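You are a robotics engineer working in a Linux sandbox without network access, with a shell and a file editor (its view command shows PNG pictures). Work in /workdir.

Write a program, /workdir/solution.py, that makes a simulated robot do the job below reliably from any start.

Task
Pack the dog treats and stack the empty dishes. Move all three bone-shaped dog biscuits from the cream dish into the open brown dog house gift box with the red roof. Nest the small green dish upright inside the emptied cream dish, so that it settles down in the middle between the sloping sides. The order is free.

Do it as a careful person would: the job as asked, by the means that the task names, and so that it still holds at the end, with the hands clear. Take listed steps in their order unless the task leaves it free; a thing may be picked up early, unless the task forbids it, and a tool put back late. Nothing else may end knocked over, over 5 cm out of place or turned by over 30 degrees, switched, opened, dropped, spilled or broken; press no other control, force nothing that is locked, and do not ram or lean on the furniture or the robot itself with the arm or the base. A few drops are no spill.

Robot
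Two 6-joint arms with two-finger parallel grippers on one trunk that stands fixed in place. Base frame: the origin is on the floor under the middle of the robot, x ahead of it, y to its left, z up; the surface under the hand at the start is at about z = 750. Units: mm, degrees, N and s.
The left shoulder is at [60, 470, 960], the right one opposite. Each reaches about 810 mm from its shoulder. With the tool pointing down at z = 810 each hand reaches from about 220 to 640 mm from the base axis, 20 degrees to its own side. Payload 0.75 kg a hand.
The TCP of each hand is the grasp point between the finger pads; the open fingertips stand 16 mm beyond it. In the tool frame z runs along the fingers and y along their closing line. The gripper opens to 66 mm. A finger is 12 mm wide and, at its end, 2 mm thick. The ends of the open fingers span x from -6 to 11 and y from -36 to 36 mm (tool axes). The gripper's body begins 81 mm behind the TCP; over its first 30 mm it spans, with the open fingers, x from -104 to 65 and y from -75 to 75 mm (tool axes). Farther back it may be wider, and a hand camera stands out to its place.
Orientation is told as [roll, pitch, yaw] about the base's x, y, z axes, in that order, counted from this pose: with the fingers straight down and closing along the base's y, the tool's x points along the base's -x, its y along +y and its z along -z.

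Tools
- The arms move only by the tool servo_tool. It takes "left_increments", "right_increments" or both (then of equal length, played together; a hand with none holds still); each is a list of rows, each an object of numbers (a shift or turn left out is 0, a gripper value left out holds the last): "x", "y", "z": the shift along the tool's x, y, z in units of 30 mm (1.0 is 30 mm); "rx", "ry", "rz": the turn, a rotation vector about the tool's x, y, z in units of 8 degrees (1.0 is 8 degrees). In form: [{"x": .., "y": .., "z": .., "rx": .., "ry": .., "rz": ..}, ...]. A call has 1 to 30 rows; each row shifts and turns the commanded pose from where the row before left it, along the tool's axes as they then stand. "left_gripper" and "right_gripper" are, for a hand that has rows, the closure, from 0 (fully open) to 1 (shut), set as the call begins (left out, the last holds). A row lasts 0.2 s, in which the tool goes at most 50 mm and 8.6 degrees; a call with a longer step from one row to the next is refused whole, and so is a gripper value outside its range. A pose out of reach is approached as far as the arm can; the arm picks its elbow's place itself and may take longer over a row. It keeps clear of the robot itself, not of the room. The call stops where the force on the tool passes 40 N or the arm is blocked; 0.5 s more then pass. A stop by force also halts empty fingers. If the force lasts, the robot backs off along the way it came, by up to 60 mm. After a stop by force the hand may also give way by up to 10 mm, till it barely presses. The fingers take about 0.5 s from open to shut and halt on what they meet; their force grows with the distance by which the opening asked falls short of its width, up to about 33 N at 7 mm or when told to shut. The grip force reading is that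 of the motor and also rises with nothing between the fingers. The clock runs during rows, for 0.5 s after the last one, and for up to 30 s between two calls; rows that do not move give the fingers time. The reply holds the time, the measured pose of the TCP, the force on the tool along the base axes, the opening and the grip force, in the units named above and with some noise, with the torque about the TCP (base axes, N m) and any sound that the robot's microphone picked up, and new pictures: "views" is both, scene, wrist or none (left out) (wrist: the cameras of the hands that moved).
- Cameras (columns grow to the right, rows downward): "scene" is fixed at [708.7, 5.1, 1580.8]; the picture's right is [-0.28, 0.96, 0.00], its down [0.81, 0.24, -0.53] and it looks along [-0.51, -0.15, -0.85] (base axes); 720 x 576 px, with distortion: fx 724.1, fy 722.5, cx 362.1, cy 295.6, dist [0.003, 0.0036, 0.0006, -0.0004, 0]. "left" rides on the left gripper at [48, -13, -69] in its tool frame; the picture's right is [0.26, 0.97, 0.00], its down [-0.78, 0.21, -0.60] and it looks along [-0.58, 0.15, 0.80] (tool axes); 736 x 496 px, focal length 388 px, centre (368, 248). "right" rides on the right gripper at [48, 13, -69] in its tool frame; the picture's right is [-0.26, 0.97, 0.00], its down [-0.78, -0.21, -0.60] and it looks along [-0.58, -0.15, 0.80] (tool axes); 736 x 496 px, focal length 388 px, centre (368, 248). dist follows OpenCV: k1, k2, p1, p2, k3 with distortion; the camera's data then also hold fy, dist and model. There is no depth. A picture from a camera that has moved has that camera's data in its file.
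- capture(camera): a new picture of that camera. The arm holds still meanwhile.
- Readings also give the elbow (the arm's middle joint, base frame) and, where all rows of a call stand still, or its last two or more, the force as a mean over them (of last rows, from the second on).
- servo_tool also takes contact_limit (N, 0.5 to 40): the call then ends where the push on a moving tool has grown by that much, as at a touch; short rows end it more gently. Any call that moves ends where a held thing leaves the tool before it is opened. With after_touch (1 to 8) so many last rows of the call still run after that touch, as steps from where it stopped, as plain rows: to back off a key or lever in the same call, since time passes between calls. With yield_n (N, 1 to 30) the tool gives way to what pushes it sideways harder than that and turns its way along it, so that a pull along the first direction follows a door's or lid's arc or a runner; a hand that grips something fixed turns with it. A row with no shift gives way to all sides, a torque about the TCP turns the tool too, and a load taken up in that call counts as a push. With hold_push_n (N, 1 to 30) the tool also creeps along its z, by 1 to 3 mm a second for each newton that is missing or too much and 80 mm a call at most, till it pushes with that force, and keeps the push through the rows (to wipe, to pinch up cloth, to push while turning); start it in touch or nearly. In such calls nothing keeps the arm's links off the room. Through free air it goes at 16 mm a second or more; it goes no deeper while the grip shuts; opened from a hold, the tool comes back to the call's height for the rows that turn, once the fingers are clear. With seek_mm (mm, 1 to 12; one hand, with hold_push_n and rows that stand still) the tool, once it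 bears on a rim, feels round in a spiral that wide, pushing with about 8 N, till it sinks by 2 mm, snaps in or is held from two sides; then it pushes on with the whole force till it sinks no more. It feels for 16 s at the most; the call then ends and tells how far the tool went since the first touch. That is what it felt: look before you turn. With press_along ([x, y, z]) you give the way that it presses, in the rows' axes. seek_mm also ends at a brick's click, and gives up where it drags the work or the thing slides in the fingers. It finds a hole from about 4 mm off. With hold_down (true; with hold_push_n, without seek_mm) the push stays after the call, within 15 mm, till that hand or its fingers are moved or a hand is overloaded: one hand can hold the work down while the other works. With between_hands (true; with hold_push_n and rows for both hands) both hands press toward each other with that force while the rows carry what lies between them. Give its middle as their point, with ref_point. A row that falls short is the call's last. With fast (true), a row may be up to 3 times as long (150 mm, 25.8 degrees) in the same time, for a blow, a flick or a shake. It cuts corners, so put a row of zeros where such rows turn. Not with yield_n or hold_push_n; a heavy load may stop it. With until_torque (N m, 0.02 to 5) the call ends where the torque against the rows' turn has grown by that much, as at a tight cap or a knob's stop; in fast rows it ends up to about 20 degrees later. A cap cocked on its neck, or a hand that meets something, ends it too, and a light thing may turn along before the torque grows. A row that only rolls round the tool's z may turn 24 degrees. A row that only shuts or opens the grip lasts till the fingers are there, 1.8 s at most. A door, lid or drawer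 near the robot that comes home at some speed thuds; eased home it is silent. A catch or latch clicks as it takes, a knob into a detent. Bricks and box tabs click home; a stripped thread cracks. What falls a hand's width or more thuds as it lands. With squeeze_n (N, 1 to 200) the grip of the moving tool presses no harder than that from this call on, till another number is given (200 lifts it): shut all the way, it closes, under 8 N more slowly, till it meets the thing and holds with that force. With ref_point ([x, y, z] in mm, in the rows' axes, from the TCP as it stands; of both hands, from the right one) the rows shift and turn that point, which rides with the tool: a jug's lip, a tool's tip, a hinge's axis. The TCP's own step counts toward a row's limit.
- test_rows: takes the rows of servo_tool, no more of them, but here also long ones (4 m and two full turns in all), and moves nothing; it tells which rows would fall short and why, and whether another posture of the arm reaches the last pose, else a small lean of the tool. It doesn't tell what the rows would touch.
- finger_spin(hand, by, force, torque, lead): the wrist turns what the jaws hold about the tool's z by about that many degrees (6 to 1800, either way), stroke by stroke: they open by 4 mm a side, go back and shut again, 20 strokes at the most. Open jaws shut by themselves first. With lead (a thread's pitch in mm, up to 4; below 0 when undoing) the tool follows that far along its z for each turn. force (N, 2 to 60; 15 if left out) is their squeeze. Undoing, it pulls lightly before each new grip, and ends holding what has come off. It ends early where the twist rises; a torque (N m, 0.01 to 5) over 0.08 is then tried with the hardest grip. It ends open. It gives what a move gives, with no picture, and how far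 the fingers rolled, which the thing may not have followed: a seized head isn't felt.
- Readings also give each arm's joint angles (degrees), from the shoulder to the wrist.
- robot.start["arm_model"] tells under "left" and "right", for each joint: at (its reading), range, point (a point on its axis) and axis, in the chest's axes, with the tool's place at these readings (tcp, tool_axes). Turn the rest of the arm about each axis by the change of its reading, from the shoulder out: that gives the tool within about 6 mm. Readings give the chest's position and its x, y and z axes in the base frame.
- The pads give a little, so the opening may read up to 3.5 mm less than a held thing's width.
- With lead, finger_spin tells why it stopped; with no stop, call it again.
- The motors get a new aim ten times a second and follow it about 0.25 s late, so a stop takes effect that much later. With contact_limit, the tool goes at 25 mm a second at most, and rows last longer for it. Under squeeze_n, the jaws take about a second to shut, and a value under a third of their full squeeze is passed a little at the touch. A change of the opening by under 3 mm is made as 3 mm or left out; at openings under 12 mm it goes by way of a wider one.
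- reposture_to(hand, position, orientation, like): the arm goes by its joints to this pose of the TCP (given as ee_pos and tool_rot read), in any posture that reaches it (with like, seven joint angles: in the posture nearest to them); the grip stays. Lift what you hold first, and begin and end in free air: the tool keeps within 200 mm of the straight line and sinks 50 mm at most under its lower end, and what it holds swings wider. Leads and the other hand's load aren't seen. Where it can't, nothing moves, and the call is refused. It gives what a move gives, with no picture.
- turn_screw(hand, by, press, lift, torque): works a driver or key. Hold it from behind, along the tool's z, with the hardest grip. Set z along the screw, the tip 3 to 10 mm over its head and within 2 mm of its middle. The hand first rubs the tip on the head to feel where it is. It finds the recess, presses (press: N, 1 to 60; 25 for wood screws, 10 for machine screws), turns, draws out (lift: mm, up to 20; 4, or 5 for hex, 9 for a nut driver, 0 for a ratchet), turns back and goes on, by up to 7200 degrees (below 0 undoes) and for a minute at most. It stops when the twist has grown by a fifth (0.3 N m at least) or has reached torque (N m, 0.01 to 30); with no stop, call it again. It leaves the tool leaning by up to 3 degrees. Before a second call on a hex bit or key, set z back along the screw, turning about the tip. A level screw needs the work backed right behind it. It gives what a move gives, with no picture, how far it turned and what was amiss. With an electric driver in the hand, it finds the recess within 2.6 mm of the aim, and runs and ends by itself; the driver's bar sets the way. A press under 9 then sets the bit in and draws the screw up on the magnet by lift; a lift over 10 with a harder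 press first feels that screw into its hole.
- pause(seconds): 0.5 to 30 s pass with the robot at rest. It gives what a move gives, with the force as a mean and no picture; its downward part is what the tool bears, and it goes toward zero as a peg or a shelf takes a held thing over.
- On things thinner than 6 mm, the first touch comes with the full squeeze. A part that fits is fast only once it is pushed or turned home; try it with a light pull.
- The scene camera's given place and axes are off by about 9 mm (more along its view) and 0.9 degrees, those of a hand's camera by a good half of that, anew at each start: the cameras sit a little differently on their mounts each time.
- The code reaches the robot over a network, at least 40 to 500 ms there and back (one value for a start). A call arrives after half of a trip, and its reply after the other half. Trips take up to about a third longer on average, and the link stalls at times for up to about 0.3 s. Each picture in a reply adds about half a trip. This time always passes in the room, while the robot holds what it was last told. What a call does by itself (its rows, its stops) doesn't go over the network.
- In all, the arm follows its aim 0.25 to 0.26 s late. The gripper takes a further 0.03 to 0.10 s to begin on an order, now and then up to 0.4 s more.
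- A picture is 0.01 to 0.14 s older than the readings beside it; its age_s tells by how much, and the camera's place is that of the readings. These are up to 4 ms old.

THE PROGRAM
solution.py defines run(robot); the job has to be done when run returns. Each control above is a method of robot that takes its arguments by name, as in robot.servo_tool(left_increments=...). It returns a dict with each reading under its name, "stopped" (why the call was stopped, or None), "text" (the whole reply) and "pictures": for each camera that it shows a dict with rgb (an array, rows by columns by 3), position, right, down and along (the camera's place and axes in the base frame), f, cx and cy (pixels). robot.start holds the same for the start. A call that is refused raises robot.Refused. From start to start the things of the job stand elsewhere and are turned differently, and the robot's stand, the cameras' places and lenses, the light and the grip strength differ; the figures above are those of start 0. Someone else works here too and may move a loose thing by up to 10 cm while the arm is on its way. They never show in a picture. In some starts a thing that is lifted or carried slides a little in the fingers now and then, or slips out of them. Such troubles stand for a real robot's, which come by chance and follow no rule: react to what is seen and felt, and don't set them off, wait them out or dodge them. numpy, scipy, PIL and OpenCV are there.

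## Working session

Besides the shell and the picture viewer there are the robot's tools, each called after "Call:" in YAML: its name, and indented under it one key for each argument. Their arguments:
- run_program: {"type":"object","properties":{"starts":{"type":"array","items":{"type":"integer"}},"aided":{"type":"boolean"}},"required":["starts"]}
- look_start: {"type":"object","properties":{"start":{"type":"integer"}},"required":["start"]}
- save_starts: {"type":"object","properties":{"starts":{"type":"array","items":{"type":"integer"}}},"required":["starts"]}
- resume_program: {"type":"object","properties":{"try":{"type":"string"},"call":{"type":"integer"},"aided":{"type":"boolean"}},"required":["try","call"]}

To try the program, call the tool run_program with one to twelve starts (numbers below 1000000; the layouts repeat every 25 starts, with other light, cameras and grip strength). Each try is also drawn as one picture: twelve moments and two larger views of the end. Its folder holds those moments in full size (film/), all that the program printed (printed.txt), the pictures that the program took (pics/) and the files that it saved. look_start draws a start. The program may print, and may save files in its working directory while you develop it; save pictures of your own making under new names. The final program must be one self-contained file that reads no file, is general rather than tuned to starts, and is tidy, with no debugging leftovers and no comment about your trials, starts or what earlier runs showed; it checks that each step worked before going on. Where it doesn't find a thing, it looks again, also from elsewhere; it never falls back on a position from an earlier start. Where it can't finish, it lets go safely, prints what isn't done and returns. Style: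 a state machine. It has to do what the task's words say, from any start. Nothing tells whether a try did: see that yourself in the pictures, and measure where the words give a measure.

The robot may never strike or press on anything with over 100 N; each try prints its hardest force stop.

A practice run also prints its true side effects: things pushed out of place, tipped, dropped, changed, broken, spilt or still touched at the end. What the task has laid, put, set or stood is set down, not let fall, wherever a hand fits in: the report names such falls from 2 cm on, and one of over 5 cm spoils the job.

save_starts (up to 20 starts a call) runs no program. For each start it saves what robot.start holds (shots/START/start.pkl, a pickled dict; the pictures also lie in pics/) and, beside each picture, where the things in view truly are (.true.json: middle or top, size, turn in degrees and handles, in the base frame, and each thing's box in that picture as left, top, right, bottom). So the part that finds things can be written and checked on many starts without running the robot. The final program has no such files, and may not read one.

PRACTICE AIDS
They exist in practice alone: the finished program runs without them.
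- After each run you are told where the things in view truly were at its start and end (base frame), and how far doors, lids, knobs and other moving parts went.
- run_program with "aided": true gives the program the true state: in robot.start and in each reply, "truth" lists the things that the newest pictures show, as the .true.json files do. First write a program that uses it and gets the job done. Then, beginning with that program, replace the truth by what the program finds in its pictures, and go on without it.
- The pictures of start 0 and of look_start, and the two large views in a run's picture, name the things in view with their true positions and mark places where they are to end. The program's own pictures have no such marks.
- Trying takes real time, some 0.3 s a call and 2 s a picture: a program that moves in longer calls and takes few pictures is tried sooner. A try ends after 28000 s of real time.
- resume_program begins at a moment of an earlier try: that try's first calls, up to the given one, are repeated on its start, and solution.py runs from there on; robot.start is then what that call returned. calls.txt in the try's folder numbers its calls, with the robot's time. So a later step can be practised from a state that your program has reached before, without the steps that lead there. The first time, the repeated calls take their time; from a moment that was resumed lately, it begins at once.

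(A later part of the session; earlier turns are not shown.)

```bash
cd /workdir && cat src/10_base.py src/20_vision.py
```

```text
"""Pack three dog biscuits into the dog house box and nest the green dish in the cream dish.

Things are found by fitting their outlines to the pictures. The hands close in on them under
their own cameras, and a state machine checks each step before it goes on.
Units: mm, degrees, N. A pose is a 4 x 4 matrix; most helpers also take a stack of poses.
"""
from collections import namedtuple

import cv2
import numpy as np
from scipy.spatial.transform import Rotation

TABLE_Z = 750.0
UP = np.array([0.0, 0.0, 1.0])


class Setback(Exception):
    """A step did not work out."""


class Lost(Setback):
    """A thing is not where it was last seen."""

    def __init__(self, message, last_seen):
        super().__init__(message)
        self.last_seen = last_seen


# ---------------------------------------------------------------------------- geometry

def turn(x=0.0, y=0.0, z=0.0):
    """The rotation matrix of a rotation vector."""
    vector = np.stack(np.broadcast_arrays(x, y, z), -1).astype(float)
    return Rotation.from_rotvec(vector, degrees=True).as_matrix()


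def turn_between(first, second):
    """The rotation vector that takes one pose's axes to another's, in the first's axes."""
    return Rotation.from_matrix(transposed(axes(first)) @ axes(second)).as_rotvec(degrees=True)


def transposed(rotation):
    return np.swapaxes(rotation, -1, -2)


def frame(position=(0, 0, 0), rotation=np.eye(3)):
    pose = np.zeros(np.broadcast_shapes(np.shape(position)[:-1], rotation.shape[:-2]) + (4, 4))
    pose[..., :3, :3], pose[..., :3, 3], pose[..., 3, 3] = rotation, position, 1.0
    return pose


def place(pose):
    return pose[..., :3, 3]


def axes(pose):
    return pose[..., :3, :3]


def inverse(pose):
    back = transposed(axes(pose))
    return frame(-(back @ place(pose)[..., None])[..., 0], back)


def apply(pose, points):
    origin = place(pose)[:, None] if pose.ndim > 2 else place(pose)
    return np.asarray(points, float) @ transposed(axes(pose)) + origin


def shifted(pose, shift):
    return frame(place(pose) + shift, axes(pose))


def backed(tool, distance):
    """A tool pose drawn back along the fingers."""
    return shifted(tool, -distance * tool[..., :3, 2])


def upright(x, y, z=TABLE_Z, yaw=0.0):
    return frame((x, y, z), turn(z=yaw))


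def bearing(vector):
    return np.degrees(np.arctan2(vector[..., 1], vector[..., 0]))


def yaw_of(pose):
    return bearing(pose[..., :3, 0])


def tilt_of(pose):
    return np.degrees(np.arccos(np.clip(pose[..., 2, 2], -1, 1)))


def length(vectors):
    return np.linalg.norm(vectors, axis=-1)


def apart(first, second):
    """The level distance between two poses."""
    return length(first[..., :2, 3] - second[..., :2, 3])


def unit(vectors):
    return vectors / np.maximum(length(vectors), 1e-9)[..., None]


def ramp(value, low, high):
    return np.clip((value - low) / (high - low), 0.0, 1.0)


def excess(value, limit):
    return np.maximum(value - limit, 0.0)


def ring(radius, z, count=48):
    angle = np.linspace(0, 2 * np.pi, count, endpoint=False)
    return np.stack([radius * np.cos(angle), radius * np.sin(angle), np.full(count, float(z))], 1)


def line_between(first, second, count=12):
    """Poses along the straight way from one pose to another, both included."""
    part = np.linspace(0, 1, count)[:, None]
    return frame(place(first) + part * (place(second) - place(first)),
                 axes(first) @ turn(*(part * turn_between(first, second)).T))


def lines_through(*poses):
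    return np.concatenate([line_between(first, second) for first, second in zip(poses, poses[1:])])


def level_grid(middle, radius, z, step):
    """A square grid of places on a level plane."""
    line = np.arange(-radius, radius + step, step)
    x, y = np.meshgrid(middle[0] + line, middle[1] + line)
    return np.stack([x, y, np.full(x.shape, z)], -1)


def gap_to_block(*beyond):
    """The distance to a block, from how far a point lies beyond its faces along each axis."""
    beyond = np.broadcast_arrays(*beyond)
    return np.sqrt(sum(np.square(np.maximum(each, 0)) for each in beyond)) + np.minimum(np.max(beyond, axis=0), 0)


# ---------------------------------------------------------------------------- pictures

class View:
    """A picture with its camera, and maps of how well each pixel has each thing's colour."""

    # With these colours, an edge at which the colour isn't seen to end still counts by so much.
    FAINT = {"cream": 0.25}

    def __init__(self, picture, pose, cast):
        self.pose = pose
        self.focal = np.array([picture["f"], picture.get("fy", picture["f"])], float)
        self.centre = np.array([picture["cx"], picture["cy"]], float) - 0.5
        self.rgb, reddish, yellowish = hues(picture)
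        reddish, yellowish = reddish - cast[0], yellowish - cast[1]
        lit = ramp(self.rgb.max(axis=2), 20, 35)
        self.colours = {
            "red": ramp(reddish, 0.45, 0.7) * ramp(-yellowish, -0.4, -0.2) * lit,
            "kraft": ramp(yellowish, 0.12, 0.25) * ramp(reddish, 0.05, 0.15),
            "cream": np.interp(reddish + yellowish, (-0.02, 0.08, 0.2, 0.25, 0.4), (0, 0.78, 1, 1, 0)),
            "warm": ramp(reddish + yellowish, 0.2, 0.45),
            "biscuit": ramp(reddish + yellowish, 0.45, 0.7) * ramp(yellowish, 0.22, 0.36) * lit,
            "green": ramp(-reddish, 0.08, 0.17) * ramp(yellowish, -0.14, -0.06) * lit,
            "dark": 1 - ramp(self.rgb[..., 1] / np.percentile(self.rgb[..., 1], 75), 0.3, 0.62),
        }
        self.washed = ramp(self.rgb[..., 1], 235, 250)
        self.free = np.zeros(self.rgb.shape[:2], np.uint8)
        self.free[4:-4, 4:-4] = 1

    def project(self, points):
        seen = apply(inverse(self.pose), points)
        return seen[..., :2] / np.maximum(seen[..., 2:], 1.0) * self.focal + self.centre

    def rays(self, pixels):
        return unit(np.c_[(pixels - self.centre) / self.focal, np.ones(len(pixels))] @ axes(self.pose).T)

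    def scale_at(self, point):
        """Pixels to the millimetre."""
        return self.focal[0] / max(apply(inverse(self.pose), point)[2], 30.0)

    def is_close(self, pose):
        return self.scale_at(place(pose)) > 2.0

    def hide(self, points, border=5):
        """Leave out the part of the picture that a convex body covers."""
        hull = cv2.convexHull(self.project(points).astype(np.int32))
        cv2.fillConvexPoly(self.free, hull, 0)
        cv2.polylines(self.free, [hull], True, 0, 2 * border)

    def shows(self, pixels):
        return read(self.free, pixels, cv2.INTER_NEAREST) > 0

    def slid_to(self, pose, z):
        """A pose moved along the line of sight to a given height."""
        sight = place(pose) - place(self.pose)
        return shifted(pose, sight * (z - place(pose)[2]) / sight[2])

    def match(self, colour, pixels, if_washed):
        """How well pixels have a colour. A faint one can't be told where the picture is washed out."""
        match = read(self.colours[colour], pixels)
        return match + (colour in self.FAINT) * read(self.washed, pixels) * (if_washed - match)

    def edges(self, pixels, normals, colour, reach):
        """How far along each normal the best edge lies at which the colour ends, and its strength."""
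        steps = np.arange(-np.ceil(reach) - 3, np.ceil(reach) + 3.1, 0.5)
        lines = pixels[:, None] + steps[:, None] * normals[:, None]
        along = read(self.rgb, lines)
        change = np.linalg.norm(along[:, 8:-4] - along[:, 4:-8], axis=2)
        steps = steps[6:-6]
        worth = np.minimum(change, 25 + 0.1 * change) * np.exp(-0.5 * (steps / reach) ** 2)
        worth[:, [0, -1]] = 0
        worth[:, 1:-1] *= (change[:, 1:-1] >= change[:, :-2]) & (change[:, 1:-1] > change[:, 2:])
        if colour:
            fall = self.match(colour, lines[:, :-12], 1.0) - self.match(colour, lines[:, 12:], 0.0)
            worth *= np.maximum(fall > 0.4 * fall.max(axis=1, keepdims=True) + 0.05, self.FAINT.get(colour, 0.0))
        rows, best = np.arange(len(pixels)), np.clip(worth.argmax(axis=1), 1, len(steps) - 2)
        before, peak, after = (change[rows, best + k] for k in (-1, 0, 1))
        fine = 0.25 * (before - after) / np.minimum(before - 2 * peak + after, -1e-6)
        return steps[best] + np.clip(fine, -0.5, 0.5), worth[rows, best]


def read(image, pixels, blend=cv2.INTER_LINEAR):
    grid = np.asarray(pixels, np.float32)
    if grid.ndim == 2:
        return read(image, grid[None], blend)[0]
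    return cv2.remap(image, grid[..., 0], grid[..., 1], blend)


def hues(picture):
    rgb = cv2.GaussianBlur(np.asarray(picture["rgb"], np.float32), (0, 0), 0.8)
    level = np.log(rgb + 4)
    return rgb, level[..., 0] - level[..., 1], level[..., 1] - level[..., 2]


def colour_cast(picture):
    """The hue that the grey table has in this camera."""
    rgb, reddish, yellowish = hues(picture)
    grey = (rgb[..., 1] > np.percentile(rgb[..., 1], 50)) & (rgb.max(axis=2) < 245)
    grey &= (abs(reddish) < 0.25) & (abs(yellowish) < 0.25)
    return (float(np.median(reddish[grey])), float(np.median(yellowish[grey]))) if grey.any() else (0.0, 0.0)


def camera_pose(picture):
    basis = np.stack([picture["right"], picture["down"], picture["along"]], 1)
    return frame(picture["position"], Rotation.from_matrix(basis).as_matrix())


def correlate(image, kernel):
    return cv2.filter2D(image.astype(np.float32), -1, kernel.astype(np.float32), borderType=cv2.BORDER_CONSTANT)


def peaks(score, least, spacing, most):
    """The highest separate maxima of a map, as (row, column)."""
    score, found = score.copy(), []
    while len(found) < most and score.max() > least:
        row, column = np.unravel_index(score.argmax(), score.shape)
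        found.append((row, column))
        cv2.circle(score, (int(column), int(row)), spacing, -1.0, -1)
    return found


# ---------------------------------------------------------------------------- outline fitting

Sighting = namedtuple("Sighting", "pose support shown")


def fit(view, shape, guess, spread, reach):
    """Move a shape till its outline lies on the picture's edges.

    spread is the doubt in the guess, along and about the base's axes, and reach that in its outline.
    The result tells what part of the outline is in view, and what part of that has an edge.
    """
    pose, change = guess, np.zeros(6)
    stiffness = 1.0 / np.square(np.asarray(spread, float))
    scale = view.scale_at(place(guess))
    least = max(2.0, 0.8 * scale)
    for span in np.geomspace(max(reach * scale, least), least, 6).tolist() + [least, None]:
        points, normals, colours = shape.outline(view, pose)
        pixels = view.project(apply(pose, points))
        shown = view.shows(pixels) if len(points) else np.zeros(0, bool)
        if shown.sum() < 10:
            return Sighting(guess, 0.0, 0.0)
        offset, strength = np.zeros((2, len(points)))
        for colour in set(colours[shown]):
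            part = shown & (colours == colour)
            offset[part], strength[part] = view.edges(pixels[part], normals[part], colour, span or 2 * least)
        if span is None:
            met = ramp(strength, 4, 14) * ramp(-abs(offset) / least, -1.0, -0.5)
            return Sighting(pose, met.sum() / shown.sum(), shown.mean())
        found = strength > 6
        points, normals = points[found], normals[found]
        targets = pixels[found] + normals * offset[found, None]
        for _ in range(3):
            places = apply(pose, points)
            pixels = view.project(places)
            miss = ((targets - pixels) * normals).sum(axis=1)
            slope = np.stack([((view.project(places + 0.01 * way) - pixels) * normals).sum(axis=1) / 0.01
                              for way in np.eye(3)], 1)
            slope = np.c_[slope, np.radians(np.cross(places - place(pose), slope))]
            weight = 1.0 / (1.0 + (3.0 * miss / span) ** 2) / (0.5 * span) ** 2
            change += np.linalg.solve(slope.T * weight @ slope + np.diag(stiffness),
                                      slope.T @ (weight * miss) - stiffness * change)
            pose = frame(place(guess) + change[:3], turn(*change[3:]) @ axes(guess))


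def merit(sighting):
    return sighting.support * np.sqrt(sighting.shown)


def believable(view, shape, sighting, least_shown=0.3):
    if sighting.support <= shape.SUPPORT or sighting.shown <= least_shown:
        return False
    return merit(sighting) > 0.8 or shape.looks_right(view, sighting.pose)


def distinct(view, shape, sightings):
    """The believable sightings, the best first and each thing once."""
    kept = []
    for each in sorted(sightings, key=merit, reverse=True):
        if believable(view, shape, each) and not any(shape.same(each.pose, other.pose) for other in kept):
            kept.append(each)
    return kept


def find(view, shape, near, radius, spread):
    """Every sighting of a shape within a radius of a place."""
    guesses = shape.guesses(view, near, radius)
    return distinct(view, shape, [fit(view, shape, guess, spread, shape.REACH) for guess in guesses])


def find_again(view, shape, expected, spread, shifts):
    """The pose of a shape that is about where expected, or shifted by about one of shifts; None if it isn't."""
    best = fit(view, shape, expected, spread, shape.REACH)
    for shift in shifts:
        if best.support < 0.85:
            best = max(best, fit(view, shape, shifted(expected, shift), spread, shape.REACH), key=merit)
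    return best.pose if believable(view, shape, best, 0.07) else None


def hull_outline(view, pose, corners, count):
    """Points spread along the outline of a convex body, with their outward normals in the picture."""
    places = apply(pose, corners)
    pixels, depth = view.project(places), np.maximum(apply(inverse(view.pose), places)[:, 2], 1.0)
    hull = cv2.convexHull(pixels.astype(np.float32), returnPoints=False)[:, 0]
    sides = pixels[np.roll(hull, -1)] - pixels[hull]
    ends = np.r_[0, np.cumsum(np.linalg.norm(sides, axis=1))]
    at = np.interp((np.arange(count) + 0.5) / count * ends[-1], ends, np.arange(len(ends)))
    side, part = at.astype(int), at % 1
    first, second = hull[side], np.roll(hull, -1)[side]
    part = (part * depth[first] / (part * depth[first] + (1 - part) * depth[second]))[:, None]
    return corners[first] * (1 - part) + corners[second] * part, unit(sides[side])[:, ::-1] * [1, -1]


def across(view, pose, points, tangents):
    """Normals, in the picture, of edges that run through points along tangents."""
    step = view.project(apply(pose, points + 0.1 * tangents)) - view.project(apply(pose, points))
    return unit(step)[:, ::-1] * [1, -1]
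```

```bash
cd /workdir && cat src/25_things.py src/45_table.py
```

```text
# ---------------------------------------------------------------------------- the things

class Fingers:
    """The outline of the finger ends, in the tool frame."""

    # z, x from, x to, y from, y to (y counted from the pad).
    SECTIONS = ((16, -0.9, 9.1, 0, 1.6), (-24, -15, 17.1, 3.7, 18.9), (-50, -27, 29, 6, 27), (-60, -27, 29, 6, 27))

    def __init__(self, opening):
        self.both = [np.array([(x, side * (opening / 2 + y), z) for z, *span in self.SECTIONS
                               for x in span[:2] for y in span[2:]]) for side in (1, -1)]

    def outline(self, view, pose):
        parts = [hull_outline(view, pose, finger[:8], 200) for finger in self.both]
        points, normals = (np.concatenate(part) for part in zip(*parts))
        end = points[:, 2] > -15
        return points[end], normals[end], np.full(end.sum(), "dark")


class Dish:
    """A round dish. Its origin is the middle of its underside; wall is (radius, height) outside."""

    REACH, SUPPORT, LEAST_OPENING = 7.0, 0.5, 0.3

    def __init__(self, colour, wall, floor):
        self.name, self.colour, self.wall, self.floor = f"{colour} dish", colour, np.array(wall, float), floor
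        self.radius, self.height = self.wall[-1]
        self.corners = np.concatenate([ring(radius, z, 72) for radius, z in wall])
        self.landmarks = ring(self.radius + 12, self.height, 20)
        heights = floor + (self.height - floor) * np.array([0.08, 0.25, 0.6, 1.0])
        self.solid = np.concatenate([ring(self.radius_at(z) - 4, z, 56) for z in heights]
                                    + [ring(self.radius, self.height, 56), ring(*wall[0], 28)])

    def radius_at(self, z):
        return np.interp(z, self.wall[:, 1], self.wall[:, 0])

    def gap_to(self, points):
        z = points[..., 2]
        return gap_to_block(length(points[..., :2]) - self.radius_at(z), np.maximum(-z, z - self.height))

    def outline(self, view, pose):
        """A faint colour is of use only from close by, and a strong one then shows the rim by itself."""
        close, faint = view.is_close(pose), self.colour in view.FAINT
        if close and not faint:
            return self.rim_outline(view, pose)
        points, normals = hull_outline(view, pose, self.corners, 140)
        return points, normals, np.full(len(points), "" if faint and not close else self.colour)

    def rim_outline(self, view, pose):
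        ways, top = ring(1.0, 0.0, 140), self.height * UP
        sight = apply(inverse(pose), place(view.pose)) - ways * self.radius - top
        far = ((ways - 0.25 * UP) * sight).sum(axis=1) < 0
        points = ways * np.where(far, self.radius, self.radius - 1)[:, None] + top
        return points, across(view, pose, points, np.cross(ways, UP)), np.where(far, self.colour, "")

    def guesses(self, view, near, radius):
        """Places at which the picture has a circle as wide as the rim."""
        step = 2.0
        places = level_grid(near, radius + self.radius + 10, TABLE_Z + self.height, step)
        pixels = view.project(places)
        shown = view.shows(pixels).astype(np.float32)
        flat = read(cv2.GaussianBlur(view.rgb, (0, 0), 0.5 * view.scale_at(near)), pixels)
        dx, dy = (cv2.Sobel(flat, cv2.CV_32F, *order) / 8 for order in ((1, 0), (0, 1)))
        weight = shown / ((dx * dx + dy * dy).sum(axis=2) + 25)
        line = np.arange(-np.ceil(self.radius / step) - 4, np.ceil(self.radius / step) + 5) * step
        x, y = np.meshgrid(line, line)
        band = np.exp(-0.5 * ((np.hypot(x, y) - self.radius + 1) / 2.0) ** 2)
        band, angle = band / band.sum(), 2 * np.arctan2(y, x)
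        score = correlate((dx * dx - dy * dy).sum(axis=2) * weight, band * np.cos(angle))
        score += correlate(2 * (dx * dy).sum(axis=2) * weight, band * np.sin(angle))
        score /= np.maximum(correlate(shown, band), 0.5)
        wall = abs(np.hypot(x, y) - self.radius + 8) < 7
        score += correlate(view.match(self.colour, pixels, 0.5) * shown, wall / wall.sum()) - 0.4
        score[np.linalg.norm(places[..., :2] - near[:2], axis=2) > radius] = 0
        return [upright(*places[at][:2]) for at in peaks(score, 0.15, 8, 4)]

    def same(self, first, second):
        return apart(first, second) < self.radius

    def looks_right(self, view, pose):
        """Whether the wall has the dish's colour and, seen from afar, more of it than the surroundings have."""
        points, normals = hull_outline(view, pose, self.corners, 140)
        around = view.project(apply(pose, points)) + 5 * view.scale_at(place(pose)) * normals
        wall = view.project(apply(pose, ring(self.radius - 4.5, self.height - 1.5, 140)))
        wall = view.match(self.colour, wall, 1.0)[view.shows(wall)]
        around = view.match(self.colour, around, 0.0)[view.shows(around)]
        if min(len(wall), len(around)) < 8 or np.median(wall) < 0.35:
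            return False
        return view.is_close(pose) or np.median(wall) > np.median(around) + 0.08


class Rim:
    """The rim of a dish alone. Seen from a slant, it marks the middle better than the whole outline does."""

    def __init__(self, dish):
        self.outline = dish.rim_outline


class Biscuit:
    """A flat bone, long along x. Its origin is its middle."""

    KNOB, KNOB_AT, WAIST, THICKNESS = 4.7, np.array([13.9, 3.6]), 3.5, 9.0
    LENGTH, WIDTH = 2 * (KNOB_AT + KNOB)
    REACH, SUPPORT, LEAST_OPENING = 3.0, 0.68, 2.5
    name = "biscuit"

    def __init__(self):
        ways = ring(1.0, 0.0, 20)
        knobs = [np.r_[self.KNOB_AT * (x, y), 0] + self.KNOB * ways for x in (1, -1) for y in (1, -1)]
        waist = np.array([(x, y * self.WAIST, 0) for x in np.linspace(-7, 7, 7) for y in (1, -1)])
        rim, ways = np.concatenate(knobs + [waist]), np.concatenate([ways] * 4 + [unit(waist * (0, 1, 0))])
        outer = self.outside(rim + 1.2 * ways) > 1.0
        self.rim, self.ways = rim[outer], ways[outer]
        self.corners = np.concatenate([self.rim + UP * side * self.THICKNESS / 2 for side in (1, -1)])
        self.solid = self.corners[::3]

    def outside(self, points):
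        """How far points lie outside the bone's shape, seen from above."""
        quarter = np.abs(points[..., :2])
        bar = np.maximum(quarter[..., 0] - self.KNOB_AT[0], quarter[..., 1] - self.WAIST)
        return np.minimum(np.linalg.norm(quarter - self.KNOB_AT, axis=-1) - self.KNOB, bar)

    def gap_to(self, points):
        half = np.array([self.LENGTH, self.WIDTH, self.THICKNESS]) / 2
        return gap_to_block(*np.moveaxis(abs(points) - half, -1, 0))

    def outline(self, view, pose):
        eye = apply(inverse(pose), place(view.pose))
        points, ways = self.corners, np.concatenate([self.ways] * 2)
        faces, sight = unit(points * UP), eye - points
        edge = ((faces * sight).sum(axis=1) > 0) != ((ways * sight).sum(axis=1) > 0)
        passing = points + 0.5 * (ways + faces) + unit(sight) * np.linspace(-14, 14, 15)[:, None, None]
        edge &= ~((abs(passing[..., 2]) < self.THICKNESS / 2) & (self.outside(passing) < 0)).any(axis=0)
        points, ways, faces = points[edge], ways[edge], faces[edge]
        normals = across(view, pose, points, np.cross(UP, ways))
        outward = view.project(apply(pose, points + ways + faces)) - view.project(apply(pose, points))
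        normals *= np.sign((normals * outward).sum(axis=1, keepdims=True))
        return points, normals, np.full(len(points), "biscuit")

    def guesses(self, view, near, radius):
        """Places and turns at which a bar of the right colour and size lies clear of others."""
        places = level_grid(near, radius + 30, TABLE_Z + 9, 1.5)
        pixels = view.project(places)
        match = read(view.colours["biscuit"], pixels) * view.shows(pixels)
        grid = level_grid((0, 0), 27, 0.0, 1.5)
        yaws, scores = np.arange(0, 180, 12.0), []
        for yaw in yaws:
            distance = self.outside(grid @ turn(z=yaw))
            body, halo = distance < 0, (distance > 2.5) & (distance < 6.5)
            scores.append(correlate(match, body / body.sum() - 1.1 * halo / halo.sum()))
        best, score = np.argmax(scores, axis=0), np.max(scores, axis=0)
        return [upright(*places[at], yaws[best[at]]) for at in peaks(score, 0.33, 7, 10)]

    def width_along(self, held):
        """How far apart the biscuit keeps the fingers."""
        return self.LENGTH if abs(held[1, 0]) > 0.7 else 2 * self.WAIST

    def nearest_twin(self, pose, like):
        """Of the pose and the same turned end for end, the one nearer to another."""
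        return pose if axes(pose)[:, 0] @ axes(like)[:, 0] > 0 else pose @ frame(rotation=turn(z=180))

    def same(self, first, second):
        return self.outside(apply(inverse(first), place(second))) < 2.0

    def looks_right(self, view, pose):
        spine = np.linspace(-15, 15, 11)[:, None] * (1, 0, 0)
        return read(view.colours["biscuit"], view.project(apply(pose, spine))).mean() > 0.6


class Box:
    """The dog house. Its origin is on the table under the ridge, which runs along x.

    The half of the roof over -y is folded back over the other half and leaves the opening.
    """

    HALF_WIDTH, HALF_DEPTH, EAVES, RIDGE, TOP = 37.5, 32.0, 54.0, 86.5, 112.0
    FACES = ((0, 1, 2, 3, 4), (5, 6, 7, 8, 9), (0, 5, 9, 4), (1, 6, 7, 2), (0, 1, 6, 5),
             (10, 11, 12, 13), (14, 15, 16, 17))
    KRAFT, RED = 1, 2
    REACH, SUPPORT = 7.0, 0.6
    name = "box"

    def __init__(self):
        depth = self.HALF_DEPTH
        gable = ((-depth, 0), (depth, 0), (depth, self.EAVES), (0, self.RIDGE), (-depth, self.EAVES))
        corners = [(x, y, z) for x in (-self.HALF_WIDTH, self.HALF_WIDTH) for y, z in gable]
        for y, z in ((38.7, 49.5), (49.5, 111.7)):
            corners += [(-43.4, 0, 88.3), (43.4, 0, 88.3), (43.4, y, z), (-43.4, y, z)]
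        self.corners = np.array(corners)
        self.landmarks = 1.12 * self.corners
        pairs = sorted({tuple(sorted((face[k], face[k - 1]))) for face in self.FACES for k in range(len(face))})
        first, second = np.repeat(np.array(pairs).T, 14, axis=1)
        part = np.tile((np.arange(14) + 0.5) / 14, len(pairs))[:, None]
        self.tangents = self.corners[second] - self.corners[first]
        self.points = self.corners[first] + part * self.tangents
        self.kinds = np.where(first < 10, self.KRAFT, self.RED)
        inner = [self.corners[list(face)].mean(axis=0) * (1 - share) + self.corners[corner] * share
                 for face in self.FACES for corner in face for share in (0.25, 0.5, 0.75)]
        self.solid = np.concatenate([self.points, self.corners, inner])

    def hits(self, view, pose, pixels):
        """The kind of face that each pixel shows (0 for none), and how far off it is."""
        eye, rays = apply(inverse(pose), place(view.pose)), view.rays(pixels) @ axes(pose)
        kind, nearest = np.zeros(len(rays), int), np.full(len(rays), 1e6)
        for face in self.FACES:
            corners = self.corners[list(face)]
            normal = np.cross(corners[1] - corners[0], corners[2] - corners[0])
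            distance = (corners[0] - eye) @ normal / (rays @ normal + 1e-9)
            inward = np.cross(normal, np.roll(corners, -1, axis=0) - corners)
            within = (eye + rays * distance[:, None]) @ inward.T >= (corners * inward).sum(axis=1)
            hit = within.all(axis=1) & (distance > 0) & (distance < nearest)
            kind[hit], nearest[hit] = self.KRAFT if face[0] < 10 else self.RED, distance[hit]
        return kind, nearest

    def outline(self, view, pose):
        places = apply(pose, self.points)
        pixels, normals = view.project(places), across(view, pose, self.points, unit(self.tangents))
        (left, left_off), (right, right_off), (far_left, _), (far_right, _) = (
            self.hits(view, pose, pixels + normals * step) for step in (0.3, -0.3, 3.0, -3.0))
        edge = (left != right) & (far_left == left) & (far_right == right)
        edge &= np.maximum(left, right) == self.kinds
        edge &= np.minimum(left_off, right_off) > np.linalg.norm(places - place(view.pose), axis=1) - 2.5
        normals = normals * np.where(left > right, -1, 1)[:, None]
        return self.points[edge], normals[edge], np.where(self.kinds[edge] == self.RED, "red", "warm")

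    def guesses(self, view, near, radius):
        """Around each large red patch, the places and turns that best explain the colours."""
        places = level_grid(near, radius + 70, TABLE_Z + 95, 3.0)
        pixels = view.project(places)
        red = read(view.colours["red"], pixels) * view.shows(pixels) > 0.5
        _, _, sizes, middles = cv2.connectedComponentsWithStats(red.astype(np.uint8))
        votes = {kind: ((2 * view.colours[name] - 1) * view.free).astype(np.float32)
                 for kind, name in ((self.KRAFT, "kraft"), (self.RED, "red"))}
        shifts = level_grid((0, 0), 54, 0.0, 6.0).reshape(-1, 3)
        ranked = []
        for patch in 1 + np.argsort(-sizes[1:, 4])[:2]:
            if sizes[patch, 4] < 80:
                break
            middle = places[int(middles[patch, 1]), int(middles[patch, 0])]
            grid = level_grid((0, 0), 100, 0.0, 6.0).reshape(-1, 3)[:, :2] * view.scale_at(middle)
            grid += view.project(middle - 40 * UP)
            for yaw in range(0, 360, 12):
                pose = upright(*middle[:2], yaw=yaw)
                kind, distance = self.hits(view, pose, grid)
                surface = place(view.pose) + view.rays(grid) * distance[:, None]
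                score = sum(read(votes[each], view.project(surface[kind == each] + shifts[:, None])).sum(axis=1)
                            for each in votes if (kind == each).any()) + np.zeros(len(shifts))
                ranked.append((score.max(), shifted(pose, shifts[score.argmax()])))
        ranked.sort(key=lambda entry: -entry[0])
        return [pose for score, pose in ranked[:4] if score > 30]

    def same(self, first, second):
        return apart(first, second) < 2 * self.HALF_DEPTH

    def looks_right(self, view, pose):
        return tilt_of(pose) < 12


BOX, BISCUIT = Box(), Biscuit()
CREAM = Dish("cream", ((44, 0), (49, 4.5), (55.5, 17), (60.3, 31), (60.3, 32)), floor=6.5)
GREEN = Dish("green", ((27, 0), (33.5, 5.5), (39.5, 13), (43, 21), (44.5, 28), (44.5, 29)), floor=6.0)


# ---------------------------------------------------------------------------- what is where

WORK_MIDDLE, WORK_RADIUS = np.array([410.0, -40.0, TABLE_Z]), 430.0
# Loose biscuits are looked for as far as the hands reach, and beside the box once all have been let go in it.
BISCUIT_RADIUS, BESIDE_BOX = 295.0, 100.0


class Table:
    """The poses of the things as last seen, and what the fixed camera adds to them."""

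    def __init__(self, robot):
        self.robot = robot
        self.things, self.biscuits = {}, []
        self.dismissed = []
        self.cast = colour_cast(robot.start["pictures"]["scene"])
        self.shift, self.aligned = np.zeros(3), False

    def obstacles(self, *left_out):
        solids = [apply(pose, shape.solid) for shape, pose in self.things.items() if shape not in left_out]
        return np.concatenate([STAND] + solids)

    def dish_under(self, pose, dishes=(GREEN, CREAM)):
        inside = (dish for dish in dishes if dish in self.things and apart(self.things[dish], pose) < dish.radius - 6)
        return next(inside, None)

    def floor_under(self, pose, dishes=(GREEN, CREAM)):
        dish = self.dish_under(pose, dishes)
        return place(self.things[dish])[2] + dish.floor if dish else TABLE_Z

    def dishes_apart(self, green):
        return apart(green, self.things[CREAM]) if CREAM in self.things else np.inf

    def may_lean(self, shape, pose):
        """Whether this is the green dish, at a place where it would rest on the cream dish's side."""
        return shape is GREEN and 10 < self.dishes_apart(pose) < GREEN.radius + CREAM.radius - 5

    def standing(self, view, dish, seen):
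        """The pose of a dish that is seen there and stands level on what is under it."""
        pose = upright(*(apply(seen, dish.height * UP) - dish.height * UP))
        return view.slid_to(pose, self.floor_under(pose, [CREAM] if dish is GREEN else []))

    def free_spot(self, near, radius):
        """The nearest place on the table at which a thing of that radius is clear of the others."""
        spots = frame(level_grid(place(near), 140, TABLE_Z, 10).reshape(-1, 3))
        others = np.array([*self.things.values(), *frame(STAND)])
        gap = apart(spots[:, None], others).min(axis=1) - radius - CREAM.radius
        return spots[np.argmin(apart(spots, near) + 20 * excess(10, gap))]

    # -- the fixed camera

    def scene(self, reply=None):
        picture = (reply or self.robot.capture(camera="scene"))["pictures"]["scene"]
        return View(picture, shifted(camera_pose(picture), self.shift), self.cast)

    def align(self, view, shape):
        """Shift the fixed camera so that it agrees with what a hand has just seen of a thing."""
        found = find(view, shape, place(self.things[shape]), 45, (15, 15, 12, 0.5, 0.5, 15))
        if found and found[0].support > 0.8 and found[0].shown > 0.8:
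            correction = place(self.things[shape]) - place(found[0].pose)
            self.shift, self.aligned = self.shift + correction, True
            view.pose = shifted(view.pose, correction)

    def watch(self, view, shapes):
        """Take over from the fixed camera the things that are new or that have been moved."""
        height_doubt, limit = (3, 20) if self.aligned else (12, 45)
        for shape in shapes:
            found = find(view, shape, WORK_MIDDLE, WORK_RADIUS, (15, 15, height_doubt, 0.5, 0.5, 15))
            seen = next((each for each in found if not self.is_dismissed(shape, each.pose)), None)
            known = self.things.get(shape)
            if seen and (known is None or seen.support > 0.75 and differs(shape, known, seen.pose, limit)):
                self.things[shape] = upright(*place(seen.pose)[:2], yaw=yaw_of(seen.pose))

    def survey(self, reply=None, all_packed=False):
        view = self.scene(reply)
        self.watch(view, (BOX, CREAM, GREEN))
        if all_packed and BOX in self.things:
            found = self.find_biscuits(view, place(self.things[BOX]), BESIDE_BOX)
        else:
            found = self.find_biscuits(view, WORK_MIDDLE, BISCUIT_RADIUS)
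        self.biscuits = [pose for pose in found if not self.is_dismissed(BISCUIT, pose)]

    def is_dismissed(self, shape, pose):
        """Whether a hand has gone for such a thing at that place in vain."""
        return any(other is shape and apart(pose, at) < 15 for other, at in self.dismissed)

    # -- biscuits

    def find_biscuits(self, view, near, radius, height_doubt=1.0):
        """The biscuits outside the box that a picture shows, lying flat, aslant or on edge."""
        if BOX in self.things:
            view.hide(apply(self.things[BOX], BOX.corners), border=4)
        sightings = []
        for guess in BISCUIT.guesses(view, near, radius):
            guess = view.slid_to(guess, self.floor_under(guess) + BISCUIT.THICKNESS / 2)
            best = fit(view, BISCUIT, guess, (5, 5, height_doubt, 0.3, 0.3, 15), BISCUIT.REACH)
            if best.support < 0.85:
                for other in (guess, guess @ frame((0, 0, 4), turn(x=90))):
                    loose = fit(view, BISCUIT, shifted(other, 3 * UP), (5, 5, 5, 12, 12, 15), BISCUIT.REACH)
                    best = max(best, loose._replace(support=loose.support - 0.1), key=merit)
            sightings.append(best)
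        return [each.pose for each in distinct(view, BISCUIT, sightings)]

    def is_accounted_for(self, biscuit):
        return self.dish_under(biscuit) is not None or any(apart(biscuit, known) < 25 for known in self.biscuits)

    def forget_biscuits(self, around, radius):
        self.biscuits = [pose for pose in self.biscuits if apart(pose, around) > radius]

    def update_biscuits(self, view, around, radius):
        """Replace the known biscuits around a pose by those that the picture shows there."""
        found = self.find_biscuits(view, place(around), radius)
        self.forget_biscuits(around, radius)
        self.biscuits = found + [pose for pose in self.biscuits if all(apart(pose, other) > 14 for other in found)]
        return found


def differs(shape, first, second, limit):
    return apart(first, second) > limit or shape is BOX and length(turn_between(first, second)) > 0.7 * limit
```

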